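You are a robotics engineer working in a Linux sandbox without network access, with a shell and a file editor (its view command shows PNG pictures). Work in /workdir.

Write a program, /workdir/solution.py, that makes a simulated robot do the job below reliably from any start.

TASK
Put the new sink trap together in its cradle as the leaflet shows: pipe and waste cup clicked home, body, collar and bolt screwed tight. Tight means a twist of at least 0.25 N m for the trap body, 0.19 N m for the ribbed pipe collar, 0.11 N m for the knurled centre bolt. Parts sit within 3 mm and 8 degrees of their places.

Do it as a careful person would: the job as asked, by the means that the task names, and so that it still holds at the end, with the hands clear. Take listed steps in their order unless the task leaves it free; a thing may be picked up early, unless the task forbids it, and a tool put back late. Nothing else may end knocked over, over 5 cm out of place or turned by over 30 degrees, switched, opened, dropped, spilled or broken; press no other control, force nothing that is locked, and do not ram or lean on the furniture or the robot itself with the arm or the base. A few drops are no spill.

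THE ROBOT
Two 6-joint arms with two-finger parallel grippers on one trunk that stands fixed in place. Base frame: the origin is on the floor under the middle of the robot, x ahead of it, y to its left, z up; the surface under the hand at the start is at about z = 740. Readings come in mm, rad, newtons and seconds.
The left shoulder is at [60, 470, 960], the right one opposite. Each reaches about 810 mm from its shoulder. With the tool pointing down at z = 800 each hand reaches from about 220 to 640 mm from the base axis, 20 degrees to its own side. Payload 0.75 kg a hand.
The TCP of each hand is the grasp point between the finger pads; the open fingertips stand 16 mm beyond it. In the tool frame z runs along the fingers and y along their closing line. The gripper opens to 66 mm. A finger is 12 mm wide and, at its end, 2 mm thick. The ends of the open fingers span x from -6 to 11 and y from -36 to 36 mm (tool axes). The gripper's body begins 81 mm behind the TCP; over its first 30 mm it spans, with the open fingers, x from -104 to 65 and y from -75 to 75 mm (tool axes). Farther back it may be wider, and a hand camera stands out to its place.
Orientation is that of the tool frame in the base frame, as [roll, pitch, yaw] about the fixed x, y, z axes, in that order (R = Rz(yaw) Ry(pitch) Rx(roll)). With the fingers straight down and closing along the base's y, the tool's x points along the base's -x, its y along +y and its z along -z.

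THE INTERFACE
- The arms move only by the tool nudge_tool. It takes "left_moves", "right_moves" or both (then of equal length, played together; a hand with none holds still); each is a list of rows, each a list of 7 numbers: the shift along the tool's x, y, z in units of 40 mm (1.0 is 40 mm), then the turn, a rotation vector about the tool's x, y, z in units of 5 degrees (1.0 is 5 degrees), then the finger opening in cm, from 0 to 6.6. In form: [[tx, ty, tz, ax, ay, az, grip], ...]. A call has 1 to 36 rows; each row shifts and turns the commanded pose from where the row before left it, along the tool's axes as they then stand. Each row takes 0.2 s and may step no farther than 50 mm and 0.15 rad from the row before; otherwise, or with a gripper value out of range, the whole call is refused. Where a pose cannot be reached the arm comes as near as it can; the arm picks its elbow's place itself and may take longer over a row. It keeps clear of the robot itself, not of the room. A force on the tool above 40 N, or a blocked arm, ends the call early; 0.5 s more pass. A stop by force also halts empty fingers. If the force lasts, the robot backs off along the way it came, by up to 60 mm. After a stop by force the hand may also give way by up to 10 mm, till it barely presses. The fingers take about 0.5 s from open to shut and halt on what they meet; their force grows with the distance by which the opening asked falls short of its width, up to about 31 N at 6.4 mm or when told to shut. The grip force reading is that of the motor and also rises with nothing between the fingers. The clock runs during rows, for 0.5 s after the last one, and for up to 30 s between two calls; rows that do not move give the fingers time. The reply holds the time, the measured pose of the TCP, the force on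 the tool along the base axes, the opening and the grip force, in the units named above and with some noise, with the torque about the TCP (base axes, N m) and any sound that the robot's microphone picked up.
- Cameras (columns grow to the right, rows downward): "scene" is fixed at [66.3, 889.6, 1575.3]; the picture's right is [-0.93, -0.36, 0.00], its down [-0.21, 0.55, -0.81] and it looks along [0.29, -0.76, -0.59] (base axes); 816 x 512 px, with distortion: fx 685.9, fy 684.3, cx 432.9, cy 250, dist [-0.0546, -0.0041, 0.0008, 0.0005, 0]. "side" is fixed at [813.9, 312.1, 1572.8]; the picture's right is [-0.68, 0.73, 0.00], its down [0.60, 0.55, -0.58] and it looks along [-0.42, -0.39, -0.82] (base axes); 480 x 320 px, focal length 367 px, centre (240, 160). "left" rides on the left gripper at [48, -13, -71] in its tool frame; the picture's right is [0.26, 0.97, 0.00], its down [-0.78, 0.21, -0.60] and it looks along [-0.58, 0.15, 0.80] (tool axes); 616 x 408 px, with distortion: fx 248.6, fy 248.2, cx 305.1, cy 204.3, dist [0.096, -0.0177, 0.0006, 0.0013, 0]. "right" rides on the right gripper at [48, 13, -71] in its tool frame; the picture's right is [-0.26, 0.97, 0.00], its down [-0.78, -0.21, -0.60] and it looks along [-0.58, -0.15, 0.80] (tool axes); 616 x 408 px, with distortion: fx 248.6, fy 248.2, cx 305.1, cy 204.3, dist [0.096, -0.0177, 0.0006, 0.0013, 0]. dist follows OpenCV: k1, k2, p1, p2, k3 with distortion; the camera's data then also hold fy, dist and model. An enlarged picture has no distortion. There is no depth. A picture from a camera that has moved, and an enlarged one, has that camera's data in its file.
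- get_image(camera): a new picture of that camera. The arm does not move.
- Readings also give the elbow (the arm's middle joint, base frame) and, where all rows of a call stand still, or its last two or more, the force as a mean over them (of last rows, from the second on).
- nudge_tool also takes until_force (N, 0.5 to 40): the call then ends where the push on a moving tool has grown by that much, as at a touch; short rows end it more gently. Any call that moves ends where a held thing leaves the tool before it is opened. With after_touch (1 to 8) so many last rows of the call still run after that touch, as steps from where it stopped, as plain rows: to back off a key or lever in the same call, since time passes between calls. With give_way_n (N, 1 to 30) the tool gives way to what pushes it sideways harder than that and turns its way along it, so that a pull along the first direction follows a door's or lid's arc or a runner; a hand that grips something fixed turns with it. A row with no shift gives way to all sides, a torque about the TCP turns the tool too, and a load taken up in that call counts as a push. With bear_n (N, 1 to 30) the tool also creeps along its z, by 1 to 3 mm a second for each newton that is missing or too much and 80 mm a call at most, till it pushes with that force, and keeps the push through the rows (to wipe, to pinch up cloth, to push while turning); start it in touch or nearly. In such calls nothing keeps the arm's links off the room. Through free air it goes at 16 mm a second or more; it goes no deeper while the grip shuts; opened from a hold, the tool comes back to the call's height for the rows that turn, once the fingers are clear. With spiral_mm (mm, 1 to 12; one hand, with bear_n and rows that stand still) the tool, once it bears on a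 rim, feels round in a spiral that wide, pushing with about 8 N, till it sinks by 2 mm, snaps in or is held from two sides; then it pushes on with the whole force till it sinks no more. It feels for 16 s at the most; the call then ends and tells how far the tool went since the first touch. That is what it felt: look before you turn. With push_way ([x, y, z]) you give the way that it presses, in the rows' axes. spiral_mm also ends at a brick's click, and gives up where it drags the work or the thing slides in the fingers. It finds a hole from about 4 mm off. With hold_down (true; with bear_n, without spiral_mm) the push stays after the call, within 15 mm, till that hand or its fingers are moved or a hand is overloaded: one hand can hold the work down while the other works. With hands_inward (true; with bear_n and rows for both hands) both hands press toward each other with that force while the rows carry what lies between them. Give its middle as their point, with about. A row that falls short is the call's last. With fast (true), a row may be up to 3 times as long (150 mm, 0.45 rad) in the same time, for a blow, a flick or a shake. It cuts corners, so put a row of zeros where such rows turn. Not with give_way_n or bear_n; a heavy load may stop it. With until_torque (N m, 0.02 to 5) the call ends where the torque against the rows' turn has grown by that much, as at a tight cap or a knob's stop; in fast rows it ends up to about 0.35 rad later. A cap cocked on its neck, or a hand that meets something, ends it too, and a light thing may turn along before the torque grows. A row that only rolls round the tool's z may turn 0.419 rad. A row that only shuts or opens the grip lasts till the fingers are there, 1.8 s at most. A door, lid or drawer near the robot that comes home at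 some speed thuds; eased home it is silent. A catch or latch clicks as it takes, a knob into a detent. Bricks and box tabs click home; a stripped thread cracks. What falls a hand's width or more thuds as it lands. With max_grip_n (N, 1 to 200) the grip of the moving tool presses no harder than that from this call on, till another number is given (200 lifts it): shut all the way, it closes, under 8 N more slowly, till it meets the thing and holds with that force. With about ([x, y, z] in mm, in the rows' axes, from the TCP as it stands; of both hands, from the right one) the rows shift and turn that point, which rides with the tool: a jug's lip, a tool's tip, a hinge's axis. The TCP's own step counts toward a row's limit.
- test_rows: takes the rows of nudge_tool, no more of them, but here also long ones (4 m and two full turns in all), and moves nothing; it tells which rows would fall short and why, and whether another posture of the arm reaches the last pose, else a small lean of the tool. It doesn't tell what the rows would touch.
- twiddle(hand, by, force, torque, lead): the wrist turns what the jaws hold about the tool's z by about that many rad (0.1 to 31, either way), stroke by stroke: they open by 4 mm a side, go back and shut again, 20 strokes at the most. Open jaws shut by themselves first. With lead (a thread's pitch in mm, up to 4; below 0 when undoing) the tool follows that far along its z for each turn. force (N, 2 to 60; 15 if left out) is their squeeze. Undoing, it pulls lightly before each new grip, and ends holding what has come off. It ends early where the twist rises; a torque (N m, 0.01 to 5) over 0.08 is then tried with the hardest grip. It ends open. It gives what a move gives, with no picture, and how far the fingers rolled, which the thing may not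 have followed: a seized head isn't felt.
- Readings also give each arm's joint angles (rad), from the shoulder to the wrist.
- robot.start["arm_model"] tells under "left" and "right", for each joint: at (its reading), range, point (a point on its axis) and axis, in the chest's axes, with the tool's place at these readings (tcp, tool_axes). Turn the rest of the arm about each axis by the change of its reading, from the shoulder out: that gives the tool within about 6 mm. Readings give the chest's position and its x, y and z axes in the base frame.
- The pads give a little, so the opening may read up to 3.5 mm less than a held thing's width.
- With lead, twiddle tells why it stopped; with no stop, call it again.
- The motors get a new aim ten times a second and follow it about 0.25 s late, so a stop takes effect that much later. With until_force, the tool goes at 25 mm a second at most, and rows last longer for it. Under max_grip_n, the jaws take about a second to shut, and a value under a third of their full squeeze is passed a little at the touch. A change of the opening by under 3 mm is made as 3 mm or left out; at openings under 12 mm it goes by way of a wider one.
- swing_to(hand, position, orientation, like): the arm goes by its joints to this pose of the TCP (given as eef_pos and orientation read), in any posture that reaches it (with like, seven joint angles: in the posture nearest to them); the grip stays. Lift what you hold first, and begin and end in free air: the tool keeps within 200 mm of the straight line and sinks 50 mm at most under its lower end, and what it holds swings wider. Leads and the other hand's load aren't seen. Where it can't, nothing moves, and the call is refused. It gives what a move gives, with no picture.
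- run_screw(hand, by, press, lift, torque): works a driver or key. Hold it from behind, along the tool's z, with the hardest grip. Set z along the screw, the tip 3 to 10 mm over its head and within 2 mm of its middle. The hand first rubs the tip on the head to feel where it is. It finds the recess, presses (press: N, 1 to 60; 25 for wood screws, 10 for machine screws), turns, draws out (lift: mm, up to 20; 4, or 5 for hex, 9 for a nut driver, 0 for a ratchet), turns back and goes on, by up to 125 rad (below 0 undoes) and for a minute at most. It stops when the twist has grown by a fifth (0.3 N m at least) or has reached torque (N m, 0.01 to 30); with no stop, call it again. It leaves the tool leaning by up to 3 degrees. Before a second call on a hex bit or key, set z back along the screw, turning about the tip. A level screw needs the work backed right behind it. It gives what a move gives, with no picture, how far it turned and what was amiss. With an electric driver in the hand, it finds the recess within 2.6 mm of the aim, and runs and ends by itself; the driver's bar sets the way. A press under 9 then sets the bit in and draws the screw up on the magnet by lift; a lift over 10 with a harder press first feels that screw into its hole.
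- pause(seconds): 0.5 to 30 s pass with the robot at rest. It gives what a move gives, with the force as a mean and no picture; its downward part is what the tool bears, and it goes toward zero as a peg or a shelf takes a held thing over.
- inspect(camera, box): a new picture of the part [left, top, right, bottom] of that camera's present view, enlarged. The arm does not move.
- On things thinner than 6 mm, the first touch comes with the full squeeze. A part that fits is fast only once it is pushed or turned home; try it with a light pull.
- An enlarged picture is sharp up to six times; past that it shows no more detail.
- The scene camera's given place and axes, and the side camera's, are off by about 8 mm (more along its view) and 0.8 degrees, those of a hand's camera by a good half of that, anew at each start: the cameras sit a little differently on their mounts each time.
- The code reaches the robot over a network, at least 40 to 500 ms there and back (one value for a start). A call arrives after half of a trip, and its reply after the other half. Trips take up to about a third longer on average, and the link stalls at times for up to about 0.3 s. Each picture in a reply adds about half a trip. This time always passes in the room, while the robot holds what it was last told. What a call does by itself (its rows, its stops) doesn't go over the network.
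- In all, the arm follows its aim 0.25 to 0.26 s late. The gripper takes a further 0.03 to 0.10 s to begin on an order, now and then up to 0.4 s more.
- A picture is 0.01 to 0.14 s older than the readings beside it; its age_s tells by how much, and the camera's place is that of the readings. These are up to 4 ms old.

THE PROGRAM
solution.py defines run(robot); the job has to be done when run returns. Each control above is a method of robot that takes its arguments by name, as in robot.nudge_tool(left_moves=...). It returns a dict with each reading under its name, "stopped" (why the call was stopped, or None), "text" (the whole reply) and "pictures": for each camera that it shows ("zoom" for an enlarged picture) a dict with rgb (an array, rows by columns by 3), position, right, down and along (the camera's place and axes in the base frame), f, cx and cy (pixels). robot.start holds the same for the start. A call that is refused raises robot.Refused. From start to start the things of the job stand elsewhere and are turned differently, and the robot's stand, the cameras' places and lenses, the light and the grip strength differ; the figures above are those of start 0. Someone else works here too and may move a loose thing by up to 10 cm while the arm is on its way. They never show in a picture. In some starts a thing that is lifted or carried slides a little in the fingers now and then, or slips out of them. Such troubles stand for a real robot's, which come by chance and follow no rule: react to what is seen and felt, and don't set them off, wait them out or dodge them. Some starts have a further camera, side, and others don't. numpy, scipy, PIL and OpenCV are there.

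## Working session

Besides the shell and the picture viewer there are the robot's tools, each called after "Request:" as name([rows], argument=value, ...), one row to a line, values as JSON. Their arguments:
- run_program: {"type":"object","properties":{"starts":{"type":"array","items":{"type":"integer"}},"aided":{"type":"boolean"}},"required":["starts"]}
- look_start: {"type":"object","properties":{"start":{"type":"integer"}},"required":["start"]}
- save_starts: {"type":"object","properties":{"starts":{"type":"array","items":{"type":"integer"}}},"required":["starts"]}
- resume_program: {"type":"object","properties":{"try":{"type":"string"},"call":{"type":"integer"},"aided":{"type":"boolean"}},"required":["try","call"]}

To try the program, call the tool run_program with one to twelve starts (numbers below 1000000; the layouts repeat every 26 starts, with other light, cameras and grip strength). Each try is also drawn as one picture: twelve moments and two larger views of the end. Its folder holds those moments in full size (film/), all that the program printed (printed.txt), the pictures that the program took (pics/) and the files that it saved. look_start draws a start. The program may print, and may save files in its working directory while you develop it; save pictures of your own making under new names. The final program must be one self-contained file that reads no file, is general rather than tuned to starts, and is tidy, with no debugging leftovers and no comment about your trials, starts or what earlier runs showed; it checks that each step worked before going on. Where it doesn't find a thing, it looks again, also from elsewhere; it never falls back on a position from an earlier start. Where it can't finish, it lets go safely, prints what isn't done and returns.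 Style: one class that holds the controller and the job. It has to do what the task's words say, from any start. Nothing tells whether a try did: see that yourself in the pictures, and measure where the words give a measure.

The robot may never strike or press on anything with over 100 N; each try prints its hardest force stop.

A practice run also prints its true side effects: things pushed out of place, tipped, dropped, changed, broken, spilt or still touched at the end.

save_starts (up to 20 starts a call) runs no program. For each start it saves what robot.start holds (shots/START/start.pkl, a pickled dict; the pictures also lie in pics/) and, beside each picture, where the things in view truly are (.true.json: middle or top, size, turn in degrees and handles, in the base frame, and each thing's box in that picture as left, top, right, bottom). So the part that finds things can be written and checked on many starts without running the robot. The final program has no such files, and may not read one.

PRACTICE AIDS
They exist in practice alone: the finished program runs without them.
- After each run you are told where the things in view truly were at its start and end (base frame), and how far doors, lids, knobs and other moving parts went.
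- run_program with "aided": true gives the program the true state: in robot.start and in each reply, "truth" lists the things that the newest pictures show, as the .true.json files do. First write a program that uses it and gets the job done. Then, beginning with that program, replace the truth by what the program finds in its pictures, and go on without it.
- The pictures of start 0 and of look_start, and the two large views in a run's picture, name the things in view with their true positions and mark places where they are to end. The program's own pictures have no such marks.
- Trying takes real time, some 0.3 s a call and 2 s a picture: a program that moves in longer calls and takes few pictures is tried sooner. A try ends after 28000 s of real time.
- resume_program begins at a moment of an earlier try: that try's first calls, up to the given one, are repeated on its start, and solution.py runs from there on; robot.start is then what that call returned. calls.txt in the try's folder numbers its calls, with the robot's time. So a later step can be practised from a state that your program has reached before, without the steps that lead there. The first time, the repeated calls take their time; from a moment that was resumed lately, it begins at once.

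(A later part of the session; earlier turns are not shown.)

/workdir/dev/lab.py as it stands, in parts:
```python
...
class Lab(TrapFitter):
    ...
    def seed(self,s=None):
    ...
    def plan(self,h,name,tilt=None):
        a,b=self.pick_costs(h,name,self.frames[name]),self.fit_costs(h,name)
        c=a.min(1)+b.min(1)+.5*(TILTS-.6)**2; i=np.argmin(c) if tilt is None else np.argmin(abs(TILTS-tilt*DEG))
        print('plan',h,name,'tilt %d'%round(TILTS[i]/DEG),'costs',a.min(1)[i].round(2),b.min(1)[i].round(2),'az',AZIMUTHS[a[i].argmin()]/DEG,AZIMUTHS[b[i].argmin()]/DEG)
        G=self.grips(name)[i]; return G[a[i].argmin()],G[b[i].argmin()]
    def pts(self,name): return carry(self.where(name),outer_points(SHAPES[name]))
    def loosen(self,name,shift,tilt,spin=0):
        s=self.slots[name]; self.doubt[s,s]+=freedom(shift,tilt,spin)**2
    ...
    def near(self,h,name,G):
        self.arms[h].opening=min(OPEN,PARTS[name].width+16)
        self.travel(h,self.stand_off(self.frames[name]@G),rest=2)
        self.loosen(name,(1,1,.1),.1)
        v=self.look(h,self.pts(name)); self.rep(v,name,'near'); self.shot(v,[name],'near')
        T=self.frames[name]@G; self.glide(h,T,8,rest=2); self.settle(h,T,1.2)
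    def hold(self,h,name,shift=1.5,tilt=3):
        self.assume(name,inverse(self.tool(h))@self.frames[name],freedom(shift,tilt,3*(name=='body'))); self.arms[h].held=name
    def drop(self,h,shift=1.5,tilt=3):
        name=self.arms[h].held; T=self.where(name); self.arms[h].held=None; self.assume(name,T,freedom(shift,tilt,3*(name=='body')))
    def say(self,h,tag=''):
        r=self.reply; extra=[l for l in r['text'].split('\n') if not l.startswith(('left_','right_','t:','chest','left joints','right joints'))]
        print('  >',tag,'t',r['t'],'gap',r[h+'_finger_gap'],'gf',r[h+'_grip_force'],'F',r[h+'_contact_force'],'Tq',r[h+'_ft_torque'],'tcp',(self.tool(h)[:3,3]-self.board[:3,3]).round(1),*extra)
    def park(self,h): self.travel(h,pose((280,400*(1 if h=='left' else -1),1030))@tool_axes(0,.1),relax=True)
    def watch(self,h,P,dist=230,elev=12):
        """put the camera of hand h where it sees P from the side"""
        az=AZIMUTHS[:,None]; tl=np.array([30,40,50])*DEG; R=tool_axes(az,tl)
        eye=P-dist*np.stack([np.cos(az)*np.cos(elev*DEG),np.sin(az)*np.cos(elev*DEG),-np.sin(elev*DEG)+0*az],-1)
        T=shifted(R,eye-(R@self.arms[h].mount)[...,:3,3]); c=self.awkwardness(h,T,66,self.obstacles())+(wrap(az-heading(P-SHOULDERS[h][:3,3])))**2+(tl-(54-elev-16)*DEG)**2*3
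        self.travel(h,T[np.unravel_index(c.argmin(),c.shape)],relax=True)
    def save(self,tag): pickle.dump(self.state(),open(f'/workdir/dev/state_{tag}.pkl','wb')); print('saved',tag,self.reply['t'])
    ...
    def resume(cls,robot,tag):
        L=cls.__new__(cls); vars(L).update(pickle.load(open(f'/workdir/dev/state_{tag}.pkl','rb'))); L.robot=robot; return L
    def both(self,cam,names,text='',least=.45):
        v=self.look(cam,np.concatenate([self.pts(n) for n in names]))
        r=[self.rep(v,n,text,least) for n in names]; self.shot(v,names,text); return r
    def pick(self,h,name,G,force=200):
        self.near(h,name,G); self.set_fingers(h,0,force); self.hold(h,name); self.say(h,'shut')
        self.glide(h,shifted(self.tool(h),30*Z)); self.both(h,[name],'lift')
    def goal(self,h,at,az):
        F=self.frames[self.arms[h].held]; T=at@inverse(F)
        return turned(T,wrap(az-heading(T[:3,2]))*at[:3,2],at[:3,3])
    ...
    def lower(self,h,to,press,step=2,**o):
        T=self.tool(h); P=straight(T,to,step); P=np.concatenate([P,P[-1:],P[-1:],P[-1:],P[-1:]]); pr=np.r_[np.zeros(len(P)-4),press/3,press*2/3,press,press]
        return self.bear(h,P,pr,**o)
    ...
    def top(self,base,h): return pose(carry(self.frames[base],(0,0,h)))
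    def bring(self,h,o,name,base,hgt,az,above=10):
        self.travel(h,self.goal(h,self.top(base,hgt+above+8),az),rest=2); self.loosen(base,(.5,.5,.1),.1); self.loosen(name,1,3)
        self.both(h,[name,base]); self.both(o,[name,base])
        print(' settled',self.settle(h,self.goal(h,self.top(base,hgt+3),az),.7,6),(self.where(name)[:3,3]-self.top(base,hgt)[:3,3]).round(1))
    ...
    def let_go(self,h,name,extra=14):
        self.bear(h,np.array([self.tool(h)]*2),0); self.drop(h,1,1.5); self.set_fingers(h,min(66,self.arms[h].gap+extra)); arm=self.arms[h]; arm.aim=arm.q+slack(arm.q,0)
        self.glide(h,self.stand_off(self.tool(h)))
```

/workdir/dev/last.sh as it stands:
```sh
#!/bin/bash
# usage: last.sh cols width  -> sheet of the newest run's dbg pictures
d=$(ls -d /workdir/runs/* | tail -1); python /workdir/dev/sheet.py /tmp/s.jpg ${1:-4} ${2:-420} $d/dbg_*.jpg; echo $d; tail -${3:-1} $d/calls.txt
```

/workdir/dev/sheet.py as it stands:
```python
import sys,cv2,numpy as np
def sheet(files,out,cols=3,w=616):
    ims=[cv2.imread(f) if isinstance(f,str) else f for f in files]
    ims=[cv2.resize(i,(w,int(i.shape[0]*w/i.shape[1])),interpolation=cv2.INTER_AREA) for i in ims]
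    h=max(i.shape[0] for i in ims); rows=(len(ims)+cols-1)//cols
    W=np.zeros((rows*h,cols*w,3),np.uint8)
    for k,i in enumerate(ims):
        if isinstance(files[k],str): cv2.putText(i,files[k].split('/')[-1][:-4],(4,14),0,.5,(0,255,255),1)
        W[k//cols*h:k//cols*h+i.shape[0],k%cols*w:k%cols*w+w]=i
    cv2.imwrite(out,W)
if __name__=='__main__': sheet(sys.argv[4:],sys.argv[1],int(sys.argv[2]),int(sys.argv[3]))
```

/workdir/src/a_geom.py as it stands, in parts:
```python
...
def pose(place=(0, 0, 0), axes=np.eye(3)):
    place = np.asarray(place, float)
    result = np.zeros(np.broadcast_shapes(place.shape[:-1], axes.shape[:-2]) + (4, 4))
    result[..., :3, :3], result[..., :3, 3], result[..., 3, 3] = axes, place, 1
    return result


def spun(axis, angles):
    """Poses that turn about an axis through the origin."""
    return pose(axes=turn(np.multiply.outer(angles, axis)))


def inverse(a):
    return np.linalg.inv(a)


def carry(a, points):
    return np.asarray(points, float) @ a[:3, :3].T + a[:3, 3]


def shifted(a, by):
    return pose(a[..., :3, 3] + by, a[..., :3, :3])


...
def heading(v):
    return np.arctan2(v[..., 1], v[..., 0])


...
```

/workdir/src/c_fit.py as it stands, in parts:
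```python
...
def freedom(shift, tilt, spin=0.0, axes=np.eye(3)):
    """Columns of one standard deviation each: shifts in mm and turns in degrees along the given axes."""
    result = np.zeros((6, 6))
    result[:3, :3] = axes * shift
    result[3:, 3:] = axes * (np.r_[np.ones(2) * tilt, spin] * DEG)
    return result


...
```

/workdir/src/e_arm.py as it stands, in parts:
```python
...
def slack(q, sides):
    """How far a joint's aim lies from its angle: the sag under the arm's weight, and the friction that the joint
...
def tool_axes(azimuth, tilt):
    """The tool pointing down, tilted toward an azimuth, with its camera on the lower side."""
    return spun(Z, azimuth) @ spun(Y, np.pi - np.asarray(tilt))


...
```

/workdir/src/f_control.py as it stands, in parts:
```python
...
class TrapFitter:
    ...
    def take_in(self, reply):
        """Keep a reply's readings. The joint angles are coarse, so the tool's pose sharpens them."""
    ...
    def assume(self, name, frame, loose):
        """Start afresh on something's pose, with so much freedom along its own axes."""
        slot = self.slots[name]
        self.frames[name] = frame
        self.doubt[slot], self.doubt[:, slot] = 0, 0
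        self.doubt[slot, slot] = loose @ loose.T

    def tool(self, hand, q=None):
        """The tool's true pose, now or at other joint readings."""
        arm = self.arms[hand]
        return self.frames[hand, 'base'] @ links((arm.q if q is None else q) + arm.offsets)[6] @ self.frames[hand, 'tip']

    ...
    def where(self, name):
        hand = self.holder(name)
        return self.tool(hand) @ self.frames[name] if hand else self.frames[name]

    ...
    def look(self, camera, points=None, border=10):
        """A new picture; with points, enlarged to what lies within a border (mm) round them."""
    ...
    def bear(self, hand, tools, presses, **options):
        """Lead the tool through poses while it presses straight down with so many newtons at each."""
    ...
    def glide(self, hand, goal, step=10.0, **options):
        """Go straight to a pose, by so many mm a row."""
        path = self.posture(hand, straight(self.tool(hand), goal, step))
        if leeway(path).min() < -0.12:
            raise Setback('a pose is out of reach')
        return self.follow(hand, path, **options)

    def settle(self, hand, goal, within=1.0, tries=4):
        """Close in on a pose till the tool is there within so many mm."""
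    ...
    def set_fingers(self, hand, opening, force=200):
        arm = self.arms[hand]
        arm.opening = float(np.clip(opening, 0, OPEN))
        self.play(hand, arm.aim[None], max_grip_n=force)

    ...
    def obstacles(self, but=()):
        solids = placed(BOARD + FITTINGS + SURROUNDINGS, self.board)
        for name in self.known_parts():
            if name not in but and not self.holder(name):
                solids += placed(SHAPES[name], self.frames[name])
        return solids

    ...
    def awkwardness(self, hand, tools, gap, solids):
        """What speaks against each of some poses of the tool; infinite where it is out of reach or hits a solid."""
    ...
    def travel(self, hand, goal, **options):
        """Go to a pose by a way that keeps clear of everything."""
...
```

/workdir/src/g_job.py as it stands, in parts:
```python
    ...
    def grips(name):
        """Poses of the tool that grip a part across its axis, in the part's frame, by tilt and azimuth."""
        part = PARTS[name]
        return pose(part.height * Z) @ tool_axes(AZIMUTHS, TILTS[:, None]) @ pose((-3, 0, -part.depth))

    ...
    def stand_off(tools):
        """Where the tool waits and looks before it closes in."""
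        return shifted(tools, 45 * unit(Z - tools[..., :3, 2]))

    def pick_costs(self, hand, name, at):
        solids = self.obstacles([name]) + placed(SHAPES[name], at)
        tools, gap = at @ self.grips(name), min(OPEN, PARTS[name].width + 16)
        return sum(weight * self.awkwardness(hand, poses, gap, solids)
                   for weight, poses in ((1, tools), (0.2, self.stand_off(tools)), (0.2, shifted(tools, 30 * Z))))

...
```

Request:
resume_program(try="023_start0", call=198)

```text
start 0: the program ran to its end; ended at 322 s after 5 calls; force stops 0; side effects: none; picture: runs/024_start0/film.png
truly, at the start (base frame, mm): red bowl seal middle [400.0, 135.0, 761.0], turned -90.0 degrees; blue pipe washer middle [535.0, 155.0, 762.0], turned -90.0 degrees; black waste gasket middle [395.0, -180.0, 761.0], turned -90.0 degrees; waste flange middle [432.0, -384.0, 752.0], turned 83.0 degrees; domed stopper middle [621.0, -272.0, 761.0], turned 25.0 degrees; trap body middle [351.0, 257.0, 790.0], turned 91.0 degrees; tail pipe middle [581.0, 76.0, 797.0], turned -137.0 degrees; ribbed pipe collar middle [489.0, -90.0, 761.0], turned -108.0 degrees; waste cup middle [511.0, 87.0, 773.0], turned -76.0 degrees; knurled centre bolt middle [635.0, 23.0, 770.0], turned -77.0 degrees; trap bowl middle [525.0, -5.0, 778.0], turned -90.0 degrees; teal trap board middle [480.0, -5.0, 755.0], turned -90.0 degrees
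truly, at the end (base frame, mm): red bowl seal middle [525.0, -6.0, 792.0], turned -138.0 degrees; blue pipe washer middle [535.0, 155.0, 762.0], turned -90.0 degrees; black waste gasket middle [395.0, -180.0, 761.0], turned -90.0 degrees; waste flange middle [432.0, -384.0, 752.0], turned 82.0 degrees; domed stopper middle [621.0, -272.0, 761.0], turned 25.0 degrees; trap body middle [523.0, 9.0, 834.0], turned 96.0 degrees; tail pipe middle [525.0, -5.0, 873.0], turned -127.0 degrees; ribbed pipe collar middle [489.0, -90.0, 761.0], turned -108.0 degrees; waste cup middle [511.0, 87.0, 773.0], turned -76.0 degrees; knurled centre bolt middle [635.0, 23.0, 770.0], turned -77.0 degrees; trap bowl middle [525.0, -5.0, 778.0], turned -92.0 degrees; teal trap board middle [480.0, -5.0, 755.0], turned -90.0 degrees; leaflet middle [762.0, -7.0, 873.0], turned -91.0 degrees
  > in 109.7 t 317.4 gap 30.7 gf 31.2 F [2.2, -0.5, 2.4] Tq [0.05, 0.08, -0.03] tcp [ -0.4  -0.2 194.5]
  >  t 318.4 gap 41.5 gf 0.0 F [-1.7, 2.2, 0.0] Tq [-0.07, -0.01, 0.01] tcp [ -0.3  -0.  192.9]
  >  t 321.9 gap 41.5 gf 0.1 F [-1.3, 2.0, 0.8] Tq [-0.1, 0.0, 0.03] tcp [ -0.3  -0.3 192.4]
  see body  right 0.74 n354 st0.5 at [-0.9 -1.5 44.1] tilt [-0.   0.1] yaw 96
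  see pipe  right 0.79 n143 st4.2 at [-0.4 -0.8 75.3] tilt [0.1 0.4] 
  see pipe  left 0.83 n165 st0.8 at [-0.2 -0.6 75.2] tilt [-0.1  0.2] 
saved pipe1 321.9
```

```bash
/workdir/dev/last.sh 2 600 1
```

```text
/workdir/runs/024_start0
203 322.3 s inspect
```

View /tmp/s.jpg

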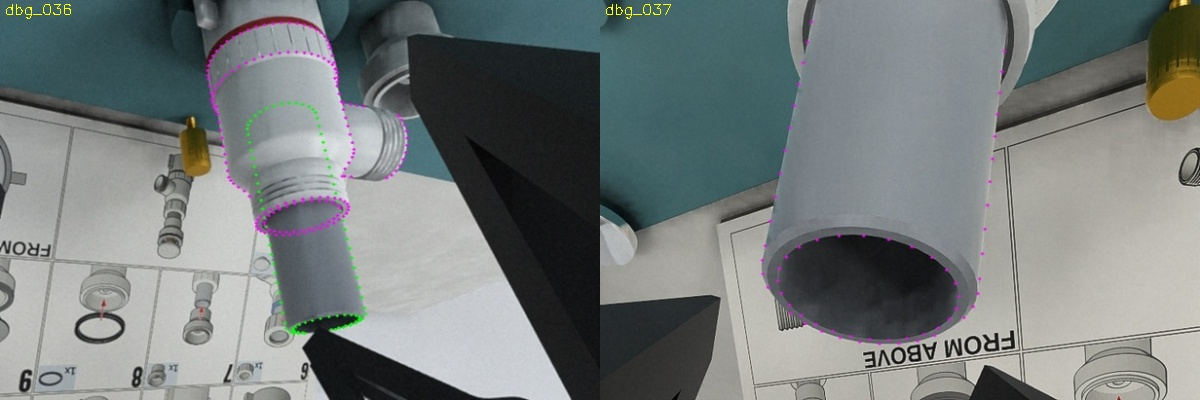

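```bash
cd /workdir; cat >> dev/lab.py <<'E'
    def press(self,h,name,forces,sink=1.5):
        T=shifted(self.tool(h),-sink*Z)
        for f in forces:
            self.bear(h,np.array([T,T]),f); self.say(h,'push %d part z %.1f'%(f,self.where(name)[2,3]-750))
            if 'heard' in self.reply['text']: break
        self.bear(h,np.array([T,T]),np.array([f/2,1]))
E
cat > solution.py <<'E'
import sys; sys.path.insert(0,'/workdir/dev')
from lab import *
def run(robot):
    L=Lab.resume(robot,'pipe1'); h='left'; o='right'; az=heading(L.tool(h)[:3,2])
    L.arms[h].opening=46; L.arms[h].aim=L.arms[h].q+slack(L.arms[h].q,0)
    T=pose(L.frames['pipe'][:3,3]+83*Z)@tool_axes(az,40*DEG)@pose((-3,0,-4)); L.glide(h,T,rest=2); L.settle(h,T)
    L.set_fingers(h,0); L.hold(h,'pipe'); L.say(h,'shut')
    L.press(h,'pipe',[2,4,6,8,10,12,14,16,18,20,22,24])
    L.let_go(h,'pipe'); L.loosen('pipe',2,1); L.loosen('body',1,.3); L.both(o,['body','pipe']); L.both(h,['body','pipe']); L.save('pipe2')
    # washer
    name='washer'; PARTS[name].width=1; L.arms[h].opening=16
    G=spun(Z,AZIMUTHS)@pose((0,18.25,1))@tool_axes(0,35*DEG)@pose((-8,0,-16))
    c=L.awkwardness(h,L.frames[name]@G,16,L.obstacles([name])); G=G[c.argmin()]
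    L.pick(h,name,G); print(L.frames[name].round(2))
    L.travel(h,L.goal(h,L.top('pipe',110),-45*DEG),rest=2); L.loosen(name,1,4); L.loosen('pipe',.5,.1)
    L.both(h,[name,'pipe']); L.both(o,[name,'pipe'])
    print(L.settle(h,L.goal(h,L.top('pipe',100),-45*DEG),.7,6),L.where(name)[:3,3]-L.top('pipe',95)[:3,3]); L.save('washer0')
    L.glide(h,L.goal(h,L.top('pipe',96),-45*DEG),2);  L.both(h,[name,'pipe']); print(L.where(name)[:3,3]-L.top('pipe',95)[:3,3])
    L.drop(h,1,1); L.set_fingers(h,12); L.say(h); L.glide(h,shifted(L.tool(h),20*Z)); L.take_in(robot.pause(seconds=3))
    L.assume(name,L.top('body',80),freedom((1,1,3),3)); L.both(o,[name,'pipe']); L.save('washer1')
E
```

```text
(no output)
```

Request:
resume_program(try="024_start0", call=203)

```text
start 0: the program ran to its end; ended at 371 s after 37 calls; force stops 0; side effects: none; picture: runs/025_start0/film.png
truly, at the start (base frame, mm): red bowl seal middle [400.0, 135.0, 761.0], turned -90.0 degrees; blue pipe washer middle [535.0, 155.0, 762.0], turned -90.0 degrees; black waste gasket middle [395.0, -180.0, 761.0], turned -90.0 degrees; waste flange middle [432.0, -384.0, 752.0], turned 83.0 degrees; domed stopper middle [621.0, -272.0, 761.0], turned 25.0 degrees; trap body middle [351.0, 257.0, 790.0], turned 91.0 degrees; tail pipe middle [581.0, 76.0, 797.0], turned -137.0 degrees; ribbed pipe collar middle [489.0, -90.0, 761.0], turned -108.0 degrees; waste cup middle [511.0, 87.0, 773.0], turned -76.0 degrees; knurled centre bolt middle [635.0, 23.0, 770.0], turned -77.0 degrees; trap bowl middle [525.0, -5.0, 778.0], turned -90.0 degrees; teal trap board middle [480.0, -5.0, 755.0], turned -90.0 degrees
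truly, at the end (base frame, mm): red bowl seal middle [525.0, -6.0, 792.0], turned -137.0 degrees; blue pipe washer middle [525.0, -5.0, 915.0], turned -56.0 degrees; black waste gasket middle [395.0, -180.0, 761.0], turned -90.0 degrees; waste flange middle [432.0, -384.0, 752.0], turned 82.0 degrees; domed stopper middle [621.0, -272.0, 761.0], turned 25.0 degrees; trap body middle [523.0, 9.0, 834.0], turned 97.0 degrees; tail pipe middle [525.0, -5.0, 872.0], turned -127.0 degrees; ribbed pipe collar middle [489.0, -90.0, 761.0], turned -108.0 degrees; waste cup middle [511.0, 87.0, 773.0], turned -76.0 degrees; knurled centre bolt middle [635.0, 23.0, 770.0], turned -77.0 degrees; trap bowl middle [525.0, -5.0, 778.0], turned -91.0 degrees; teal trap board middle [480.0, -5.0, 755.0], turned -90.0 degrees; leaflet middle [762.0, -7.0, 873.0], turned -91.0 degrees
  > shut t 326.9 gap 30.7 gf 30.8 F [2.7, -2.9, -0.5] Tq [0.04, 0.0, -0.01] tcp [ -1.1  -1.2 163.9]
  > push 2 part z 74.7 t 328.0 gap 30.7 gf 30.9 F [-0.1, -0.8, -0.1] Tq [-0.05, -0.06, -0.01] tcp [ -1.3  -0.9 163.4]
  > push 4 part z 74.3 t 329.0 gap 30.7 gf 30.7 F [-0.4, 0.7, 3.4] Tq [-0.09, -0.07, 0.01] tcp [ -1.8  -0.2 163.1]
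  > push 6 part z 74.0 t 330.0 gap 30.7 gf 31.1 F [-1.9, 3.8, 7.9] Tq [-0.19, -0.14, -0.04] tcp [ -1.6  -0.1 162.8]
  > push 8 part z 73.9 t 331.0 gap 30.7 gf 30.5 F [1.9, -2.1, 12.3] Tq [0.0, -0.04, -0.01] tcp [ -1.5   0.2 162.7]
  > push 10 part z 73.9 t 332.0 gap 30.7 gf 30.9 F [-1.0, 2.8, 12.4] Tq [-0.12, -0.24, 0.0] tcp [ -1.5   0.7 162.6]
  > push 12 part z 73.2 t 333.0 gap 30.7 gf 30.8 F [7.4, -6.0, 18.7] Tq [-0.07, -0.01, 0.02] tcp [ -2.1   1.6 161.9] heard: snap
  see body  right 0.70 n387 st1.8 at [-0.8 -1.9 44. ] tilt [-0.1 -0. ] yaw 97
  see pipe  right 0.86 n124 st1.1 at [ 1.4  0.1 73.7] tilt [-0.   0.2] 
  see body  left 0.65 n123 st2.5 at [-0.4 -1.4 43.6] tilt [-0.  0.] yaw 97
  see pipe  left 0.80 n161 st4.5 at [ 0.  -1.4 74. ] tilt [-0.1  0.2] 
saved pipe2 338.5
  see washer near left 0.64 n168 st1.3 at [ 10.9 159.9   9. ] tilt [0. 0.] 
  > shut t 348.5 gap 2.3 gf 31.3 F [-5.8, 2.6, 1.7] Tq [0.0, -0.03, 0.08] tcp [ 28.2 164.2  28. ]
  see washer lift left 0.29 n100 st9.4 at [  9.9 160.   37.9] tilt [ 0.2 -0.2] 
[[ -0.11   0.81  -0.57   9.25]
 [  0.99   0.13  -0.   -17.71]
 [  0.07  -0.57  -0.82  16.78]
 [  0.     0.     0.     1.  ]]
  see washer  left 0.34 n104 st9.6 at [ -0.1   0.7 187.9] tilt [-0.1  0.1] 
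  see pipe  left 0.85 n102 st0.2 at [ 0.  -1.5 74.1] tilt [-0.1  0.2] 
  see washer  right 0.86 n119 st0.7 at [ -0.2   1.7 187.3] tilt [ 0.9 -2.7] 
  see pipe  right 0.75 n157 st1.4 at [ 0.2 -1.3 74. ] tilt [-0.1  0.2] 
False [0.4  0.46 3.27]
saved washer0 363.2
  see washer  left 0.27 n108 st11.0 at [ -0.   -1.5 172.1] tilt [0.1 0.3] 
  see pipe  left 0.63 n99 st2.9 at [ 0.2 -1.2 74.1] tilt [-0.1  0.2] 
[-0.1  -0.52  2.81]
  >  t 365.9 gap 11.9 gf 0.1 F [-1.1, 0.6, 0.8] Tq [-0.05, -0.01, 0.0] tcp [ 10.2  12.9 190.1]
  see washer  right 0.07 n104 st5.0 at [ -0.2  -1.2 123.5] tilt [0. 0.] 
  see pipe  right 0.47 n150 st1.1 at [ 0.3 -1.2 74. ] tilt [-0.1  0.2] 
saved washer1 370.8
```

```bash
/workdir/dev/last.sh 4 450 1
```

```text
/workdir/runs/025_start0
240 370.9 s inspect
```

View /tmp/s.jpg

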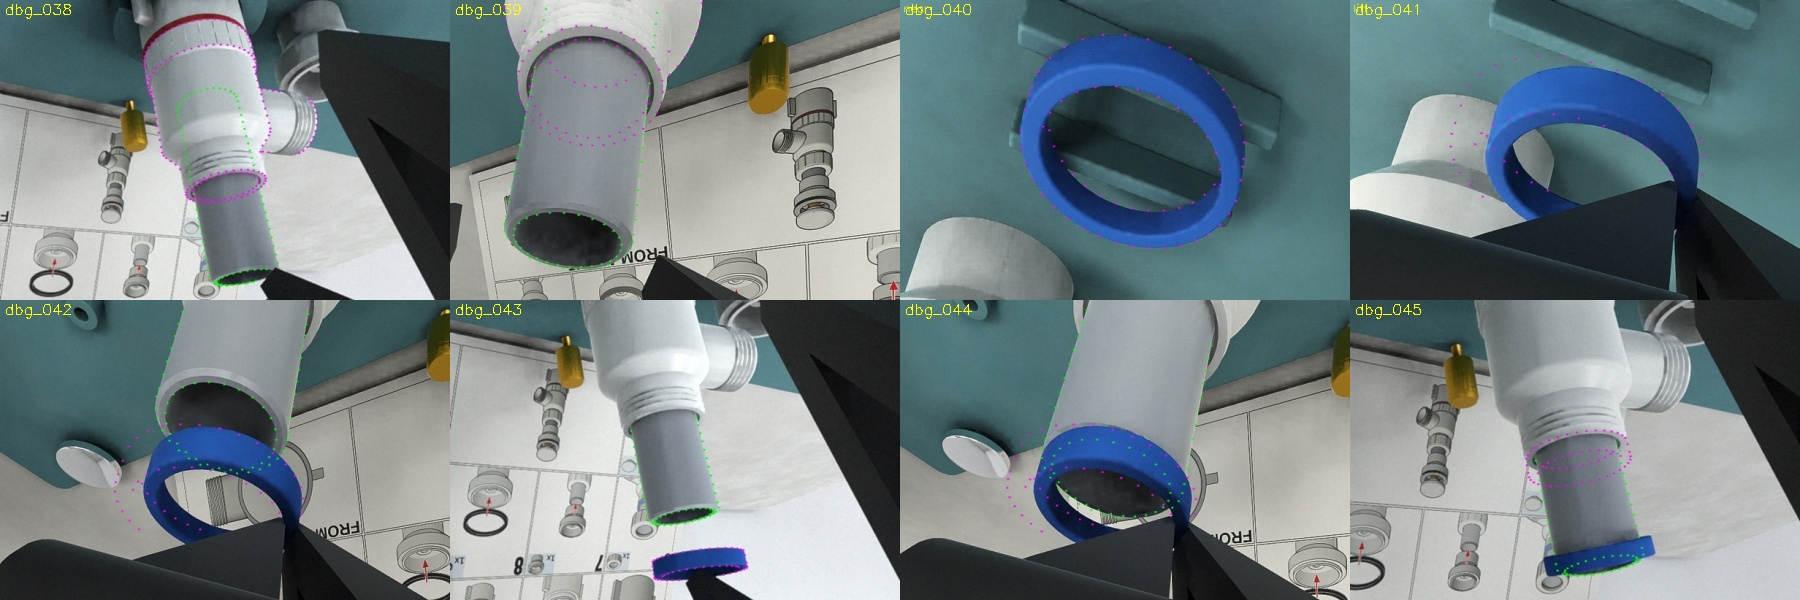

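```bash
cd /workdir; cat > solution.py <<'E'
import sys; sys.path.insert(0,'/workdir/dev')
from lab import *
def run(robot):
    L=Lab.resume(robot,'washer1'); h='left'; o='right'; name='washer'
    L.assume(name,L.top('pipe',88),freedom((1,1,3),5)); L.both(o,[name])
    for k in range(2):
        L.take_in(robot.pause(seconds=8)); L.loosen(name,(.5,.5,10),3); L.both(o,[name])
    tip=lambda z: L.top('pipe',z-74)@tool_axes(-45*DEG,40*DEG)@pose((-8,0,-16))
    L.arms[h].opening=35; L.arms[h].aim=L.arms[h].q+slack(L.arms[h].q,0); L.glide(h,tip(180),rest=2); L.both(h,['pipe']); L.settle(h,tip(174),.7); L.say(h)
    for z in (160,145,131):
        L.glide(h,tip(z),3); L.say(h,'tip %.1f'%(carry(L.tool(h),(8,0,16))[2]-750))
        L.assume(name,L.top('pipe',max(z-8,124)-74),freedom((1,1,8),4)); L.both(o,[name])
    L.set_fingers(h,50); L.glide(h,L.stand_off(L.tool(h))); L.both(h,[name,'pipe']); L.save('washer2')
    h,o='right','left'; name='collar'
    L.watch(o,L.board[:3,3]+150*Z,260,15)
    G,G2=L.plan(h,name,40); L.pick(h,name,G); 
    L.bring(h,o,name,'pipe',95,85*DEG); L.save('collar0')
    L.lower(h,L.goal(h,L.top('pipe',80),85*DEG),0); L.say(h,'in %.1f'%(L.where(name)[2,3]-750))
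    L.lower(h,L.goal(h,L.top('pipe',65),85*DEG),0); L.say(h,'in %.1f'%(L.where(name)[2,3]-750))
    L.lower(h,L.goal(h,L.top('pipe',48),85*DEG),3); L.say(h,'in %.1f'%(L.where(name)[2,3]-750)); L.loosen(name,1,2); L.both(o,[name,'body'])
    L.save('collar1')
E
```

```text
(no output)
```

Request:
resume_program(try="025_start0", call=240)

```text
start 0: the program ran to its end; ended at 435 s after 36 calls; force stops 0; side effects: none; picture: runs/026_start0/film.png
truly, at the start (base frame, mm): red bowl seal middle [400.0, 135.0, 761.0], turned -90.0 degrees; blue pipe washer middle [535.0, 155.0, 762.0], turned -90.0 degrees; black waste gasket middle [395.0, -180.0, 761.0], turned -90.0 degrees; waste flange middle [432.0, -384.0, 752.0], turned 83.0 degrees; domed stopper middle [621.0, -272.0, 761.0], turned 25.0 degrees; trap body middle [351.0, 257.0, 790.0], turned 91.0 degrees; tail pipe middle [581.0, 76.0, 797.0], turned -137.0 degrees; ribbed pipe collar middle [489.0, -90.0, 761.0], turned -108.0 degrees; waste cup middle [511.0, 87.0, 773.0], turned -76.0 degrees; knurled centre bolt middle [635.0, 23.0, 770.0], turned -77.0 degrees; trap bowl middle [525.0, -5.0, 778.0], turned -90.0 degrees; teal trap board middle [480.0, -5.0, 755.0], turned -90.0 degrees
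truly, at the end (base frame, mm): red bowl seal middle [492.0, 38.0, 797.0], turned -133.0 degrees; blue pipe washer middle [421.0, 95.0, 753.0], turned 144.0 degrees; black waste gasket middle [369.0, -144.0, 761.0], turned -89.0 degrees; waste flange middle [431.0, -381.0, 747.0], turned 86.0 degrees; domed stopper middle [597.0, -231.0, 761.0], turned 26.0 degrees; trap body middle [485.0, 58.0, 836.0], turned 100.0 degrees; tail pipe middle [484.0, 50.0, 877.0], turned -120.0 degrees; ribbed pipe collar middle [462.0, -49.0, 761.0], turned -106.0 degrees; waste cup middle [479.0, 126.0, 773.0], turned -75.0 degrees; knurled centre bolt middle [651.0, 31.0, 749.0], turned -163.0 degrees; trap bowl middle [493.0, 36.0, 784.0], turned -88.0 degrees; teal trap board middle [450.0, 33.0, 755.0], turned -89.0 degrees; leaflet middle [762.0, -7.0, 873.0], turned -91.0 degrees
  see washer  right 0.44 n133 st1.0 at [  0.2  -0.8 162. ] tilt [0. 0.] 
  see washer  right 0.42 n133 st0.4 at [  0.2  -0.8 162. ] tilt [0. 0.] 
  see washer  right 0.43 n133 st0.3 at [  0.2  -0.8 162. ] tilt [0. 0.] 
  see pipe  left 0.66 n128 st7.5 at [ 0.4 -1.1 74. ] tilt [-0.1  0.2] 
  >  t 395.5 gap 35.1 gf 0.0 F [-4.1, 4.5, -0.6] Tq [-0.04, -0.06, -0.01] tcp [ -2.6   1.9 192.4]
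  > tip 162.7 t 397.4 gap 35.1 gf 0.1 F [1.0, -0.9, 1.6] Tq [0.08, 0.09, 0.03] tcp [ -1.4   1.9 180.1]
  see washer  right 0.42 n79 st4.7 at [  0.3  -0.8 152. ] tilt [0. 0.] 
  > tip 159.0 t 399.6 gap 35.1 gf 0.0 F [0.7, -1.0, 10.1] Tq [0.12, -0.04, 0.01] tcp [ -0.2  -0.8 176.2]
  see washer  right 0.34 n44 st15.0 at [  0.3  -0.9 137. ] tilt [0. 0.] 
  > tip 157.7 t 402.6 gap 35.4 gf 0.1 F [1.1, -1.4, 23.5] Tq [0.52, -0.29, 0.07] tcp [  2.9   0.4 174.9]
  see washer  right 0.03 n56 st0.6 at [  0.3  -0.9 124. ] tilt [0. 0.] 
  see washer  left 0.09 n70 st8.7 at [  0.3  -0.9 124. ] tilt [0. 0.] 
  see pipe  left 0.08 n153 st0.1 at [ 0.4 -1.1 74. ] tilt [-0.1  0.2] 
saved washer2 405.5
plan right collar tilt 40 costs 0.97 0.24 az 82.5 59.99999999999999
  see collar near right 0.05 n273 st3.6 at [-36. -85.   0.] tilt [0. 0.] 
  > shut t 416.6 gap 0.0 gf 24.4 F [-0.4, -0.7, 2.0] Tq [0.03, 0.03, 0.04] tcp [-34.1 -87.5  20.8]
  see collar lift right 0.01 n74 st0.0 at [-36.1 -84.6  30.8] tilt [-0.1  0.1] 
  see collar  right 0.24 n81 st3.6 at [  0.2  -2.5 184.7] tilt [ 0.  -0.3] 
  see pipe  right 0.07 n79 st2.1 at [ 0.4 -1.1 74. ] tilt [-0.1  0.2] 
  see collar  left 0.13 n151 st3.0 at [  0.2  -2.5 184.7] tilt [ 0.  -0.3] 
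  see pipe  left 0.03 n150 st0.2 at [ 0.4 -1.1 74. ] tilt [-0.1  0.2] 
 settled True [0.1 0.3 2.9]
saved collar0 425.8
  > in 152.9 t 429.1 gap 0.0 gf 24.7 F [0.3, 0.3, 1.2] Tq [-0.09, 0.06, 0.04] tcp [  2.4  -4.5 173.7]
  > in 138.5 t 432.1 gap 0.0 gf 23.9 F [0.1, 0.0, 2.1] Tq [-0.09, 0.07, 0.08] tcp [  2.7  -4.7 159.3]
  > in 108.6 t 435.3 gap 0.0 gf 24.1 F [-4.7, -3.1, -0.5] Tq [0.06, -0.07, -0.07] tcp [  0.4  -8.5 129.5]
  see collar  left 0.11 n83 st0.2 at [ -1.7  -6.8 108.6] tilt [0.4 2. ] 
  see body  left 0.11 n337 st7.3 at [-0.2 -1.1 43.5] tilt [ 0. -0.] yaw 97
saved collar1 435.3
```

```bash
/workdir/dev/last.sh 4 400 1
```

```text
/workdir/runs/026_start0
276 435.4 s inspect
```

View /tmp/s.jpg

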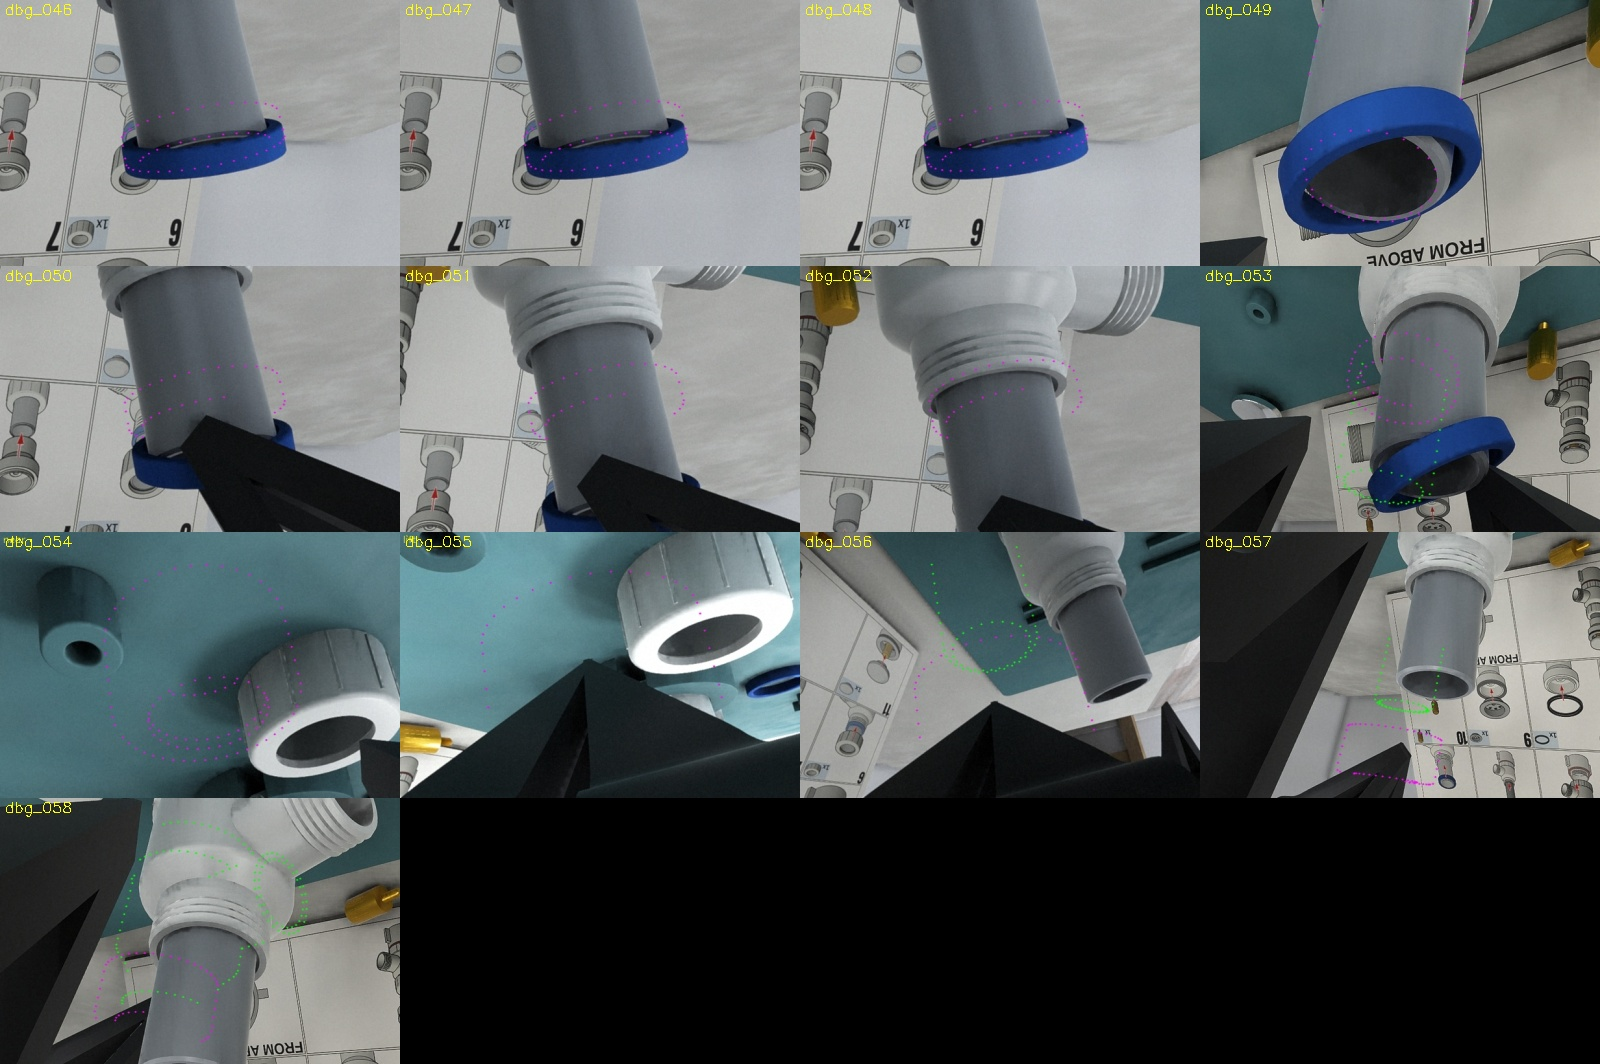

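```bash
cd /workdir; grep -n " 338.[0-9] s" runs/025_start0/calls.txt; cat > solution.py <<'E'
import sys; sys.path.insert(0,'/workdir/dev')
from lab import *
def run(robot):
    L=Lab.resume(robot,'pipe2'); h='left'; o='right'; name='washer'
    PARTS[name].depth=6
    G,_=L.plan(h,name,35); L.near(h,name,G); T=L.tool(h); F0=L.frames[name]
    L.set_fingers(h,38); L.say(h); L.hold(h,name)
    L.glide(h,shifted(T,6*Z))
    for k in range(3):
        L.loosen(name,2,2); L.both(h,[name]); print(L.frames[name][:3,3],L.reply['t']); L.take_in(robot.pause(seconds=1))
    L.glide(h,T); L.drop(h); L.set_fingers(h,52); L.glide(h,shifted(T,30*Z)); L.assume(name,F0,freedom((3,3,.1),.1)); L.both(h,[name])
    PARTS[name].width=1; L.arms[h].opening=16
    G=spun(Z,AZIMUTHS)@pose((0,18.25,2.5))@tool_axes(0,35*DEG)@pose((-8,0,-16))
    c=L.awkwardness(h,L.frames[name]@G,16,L.obstacles([name])); G=G[c.argmin()]
    L.near(h,name,G); L.settle(h,L.frames[name]@G,.6); L.set_fingers(h,0,6); L.hold(h,name); L.say(h,'shut'); L.both(h,[name])
    L.glide(h,shifted(L.tool(h),30*Z)); L.loosen(name,1,3); L.both(h,[name],'lift'); print(L.frames[name].round(2), carry(inverse(L.frames[name]),(8,0,16)))
    L.travel(h,L.goal(h,L.top('pipe',110),-45*DEG),rest=2); L.loosen(name,1,4); L.loosen('pipe',.5,.1); L.say(h)
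    L.both(h,[name,'pipe']); L.both(o,[name,'pipe']); print(carry(inverse(L.frames[name]),(8,0,16)))
    print(L.settle(h,L.goal(h,L.top('pipe',98),-45*DEG),.7,6),L.where(name)[:3,3]-L.top('pipe',95)[:3,3]); L.save('washer0')
    L.lower(h,L.goal(h,L.top('pipe',92.5),-45*DEG),1); L.say(h); L.loosen(name,.5,3); L.both(h,[name,'pipe']); print(L.where(name)[:3,3]-L.top('pipe',95)[:3,3])
    L.drop(h,1,1); L.set_fingers(h,12); L.say(h); L.arms[h].aim=L.arms[h].q+slack(L.arms[h].q,0); L.glide(h,shifted(L.tool(h),20*Z)); L.take_in(robot.pause(seconds=3))
    L.assume(name,L.top('body',80),freedom((1,1,3),3)); L.both(o,[name,'pipe']); L.save('washer1')
E
```

```text
216:216 338.5 s nudge_tool
217:217 338.6 s inspect
218:218 338.9 s inspect
```

Request:
resume_program(try="025_start0", call=218)

```text
start 0: the program ran to its end; ended at 391 s after 41 calls; force stops 0; side effects: none; picture: runs/027_start0/film.png
truly, at the start (base frame, mm): red bowl seal middle [400.0, 135.0, 761.0], turned -90.0 degrees; blue pipe washer middle [535.0, 155.0, 762.0], turned -90.0 degrees; black waste gasket middle [395.0, -180.0, 761.0], turned -90.0 degrees; waste flange middle [432.0, -384.0, 752.0], turned 83.0 degrees; domed stopper middle [621.0, -272.0, 761.0], turned 25.0 degrees; trap body middle [351.0, 257.0, 790.0], turned 91.0 degrees; tail pipe middle [581.0, 76.0, 797.0], turned -137.0 degrees; ribbed pipe collar middle [489.0, -90.0, 761.0], turned -108.0 degrees; waste cup middle [511.0, 87.0, 773.0], turned -76.0 degrees; knurled centre bolt middle [635.0, 23.0, 770.0], turned -77.0 degrees; trap bowl middle [525.0, -5.0, 778.0], turned -90.0 degrees; teal trap board middle [480.0, -5.0, 755.0], turned -90.0 degrees
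truly, at the end (base frame, mm): red bowl seal middle [525.0, -6.0, 792.0], turned -137.0 degrees; blue pipe washer middle [519.0, 1.0, 916.0], turned -140.0 degrees; black waste gasket middle [395.0, -180.0, 761.0], turned -90.0 degrees; waste flange middle [432.0, -384.0, 752.0], turned 82.0 degrees; domed stopper middle [621.0, -272.0, 761.0], turned 25.0 degrees; trap body middle [523.0, 9.0, 834.0], turned 97.0 degrees; tail pipe middle [525.0, -5.0, 872.0], turned -127.0 degrees; ribbed pipe collar middle [489.0, -90.0, 761.0], turned -108.0 degrees; waste cup middle [514.0, 78.0, 773.0], turned -80.0 degrees; knurled centre bolt middle [635.0, 23.0, 770.0], turned -77.0 degrees; trap bowl middle [525.0, -5.0, 778.0], turned -91.0 degrees; teal trap board middle [480.0, -5.0, 755.0], turned -90.0 degrees; leaflet middle [762.0, -7.0, 873.0], turned -91.0 degrees
plan left washer tilt 35 costs inf 0.92 az 0.0 315.0
  see washer near left 0.70 n168 st3.1 at [  9.2 159.7   9. ] tilt [-0.  0.] 
  >  t 347.1 gap 38.3 gf 2.3 F [-3.4, 2.5, 1.0] Tq [0.08, -0.02, 0.02] tcp [  9.4 159.6  20.6]
  see washer  left 0.82 n160 st0.6 at [  8.3 160.7  14.8] tilt [-0.1 -1.7] 
[ 5.39 -0.01  9.17] 348.1
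  see washer  left 0.84 n160 st0.0 at [  8.2 161.1  14.8] tilt [-0.1 -1.7] 
[ 5.39 -0.01  9.17] 349.9
  see washer  left 0.84 n160 st0.0 at [  8.2 161.2  15.2] tilt [-0.1 -1.7] 
[ 5.39 -0.01  9.17] 351.7
  see washer  left 0.72 n166 st0.7 at [  9.3 158.2   9. ] tilt [-0.   0.1] 
  see washer near left 0.70 n168 st0.4 at [  9.  158.2   9. ] tilt [-0.1  0.1] 
  > shut t 367.5 gap 2.9 gf 7.6 F [1.7, -0.7, 0.4] Tq [-0.08, -0.04, -0.05] tcp [  5.7 176.6  29.3]
  see washer  left 0.34 n110 st5.5 at [  9.  158.2   9. ] tilt [-0.1  0.1] 
  see washer lift left 0.33 n110 st3.4 at [  8.1 157.6  40.3] tilt [-0.2 -0.1] 
[[ -0.82   0.    -0.58   8.96]
 [  0.     1.     0.   -18.42]
 [  0.58   0.    -0.82  18.49]
 [  0.     0.     0.     1.  ]] [-0.6  18.41  2.63]
  >  t 374.4 gap 2.9 gf 8.1 F [4.6, -5.9, 0.7] Tq [0.09, 0.05, -0.01] tcp [ 11.3  14.  210.1]
  see washer  left 0.60 n108 st12.2 at [  5.4  -4.1 185.3] tilt [-1.8  1.5] 
  see pipe  left 0.91 n104 st0.3 at [ 0.3 -1.4 73.8] tilt [-0.1  0.1] 
  see washer  right 0.08 n129 st4.7 at [  5.3  -3.9 185.4] tilt [-1.8  1.5] 
  see pipe  right 0.75 n158 st1.2 at [ 0.3 -1.1 73.8] tilt [-0.1  0.1] 
[-5.45 16.82  7.31]
False [-0.03 -1.08  6.74]
saved washer0 382.2
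  >  t 384.8 gap 2.9 gf 8.2 F [0.7, -0.8, 3.3] Tq [0.04, 0.01, 0.0] tcp [  6.5  17.9 189.2]
  see washer  left 0.48 n94 st3.0 at [  0.2   0.1 163.8] tilt [-2.2  3.9] 
  see pipe  left 0.73 n86 st2.9 at [ 0.4 -1.  73.8] tilt [-0.1  0.1] 
[-0.21  0.75 -5.15]
  >  t 385.9 gap 11.9 gf 0.0 F [-1.7, 1.1, 1.6] Tq [-0.07, 0.03, 0.01] tcp [  6.5  17.9 188.2]
  see washer  right 0.07 n103 st4.7 at [  0.   -1.1 123.3] tilt [0. 0.] 
  see pipe  right 0.57 n149 st0.7 at [ 0.4 -0.9 73.8] tilt [-0.1  0.1] 
saved washer1 390.9
```

```bash
/workdir/dev/last.sh 4 400 1
```

```text
/workdir/runs/027_start0
259 390.9 s inspect
```

View /tmp/s.jpg

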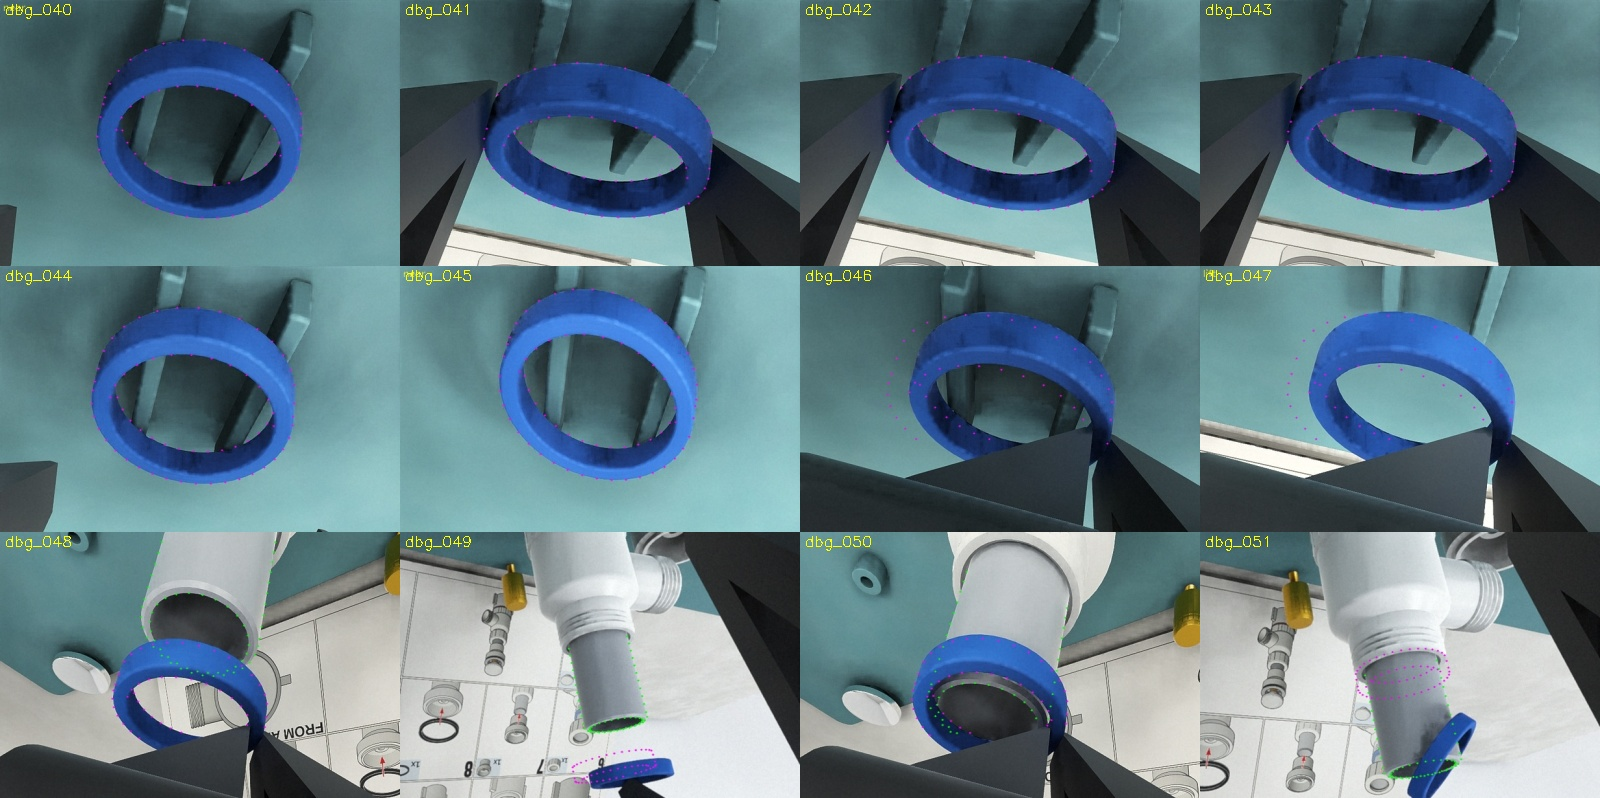

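```bash
cd /workdir; cat > solution.py <<'E'
import sys; sys.path.insert(0,'/workdir/dev')
from lab import *
def run(robot):
    L=Lab(robot); L.seed()
    for h,name in (('left','seal'),('right','gasket')):
        PARTS[name].depth=7
        c=L.pick_costs(h,name,L.frames[name])[7]
        if not np.isfinite(c.min()): print('no plan',name); continue
        G=L.grips(name)[7,c.argmin()]; L.near(h,name,G); T=L.tool(h); F0=L.frames[name]
        for op in (57,53):
            L.set_fingers(h,op); L.hold(h,name); out=[]
            L.glide(h,shifted(T,8*Z))
            for k in range(4):
                L.loosen(name,2.5,2); r=L.see(L.look(h,L.pts(name)),name); out.append('%.0fs %.2f z%.1f'%(L.reply['t'],r.score,carry(L.frames[name],(0,0,2))[2])); L.take_in(robot.pause(seconds=1))
            print(name,'gap',L.arms[h].gap,'gf',L.reply[h+'_grip_force'],out)
            L.glide(h,T); L.drop(h); L.set_fingers(h,66); L.assume(name,F0,freedom((3,3,.1),.1)); L.see(L.look(h,L.pts(name)),name); T=L.frames[name]@G; L.settle(h,T)
        L.glide(h,shifted(T,60*Z)); L.park(h)
E
```

```text
(no output)
```

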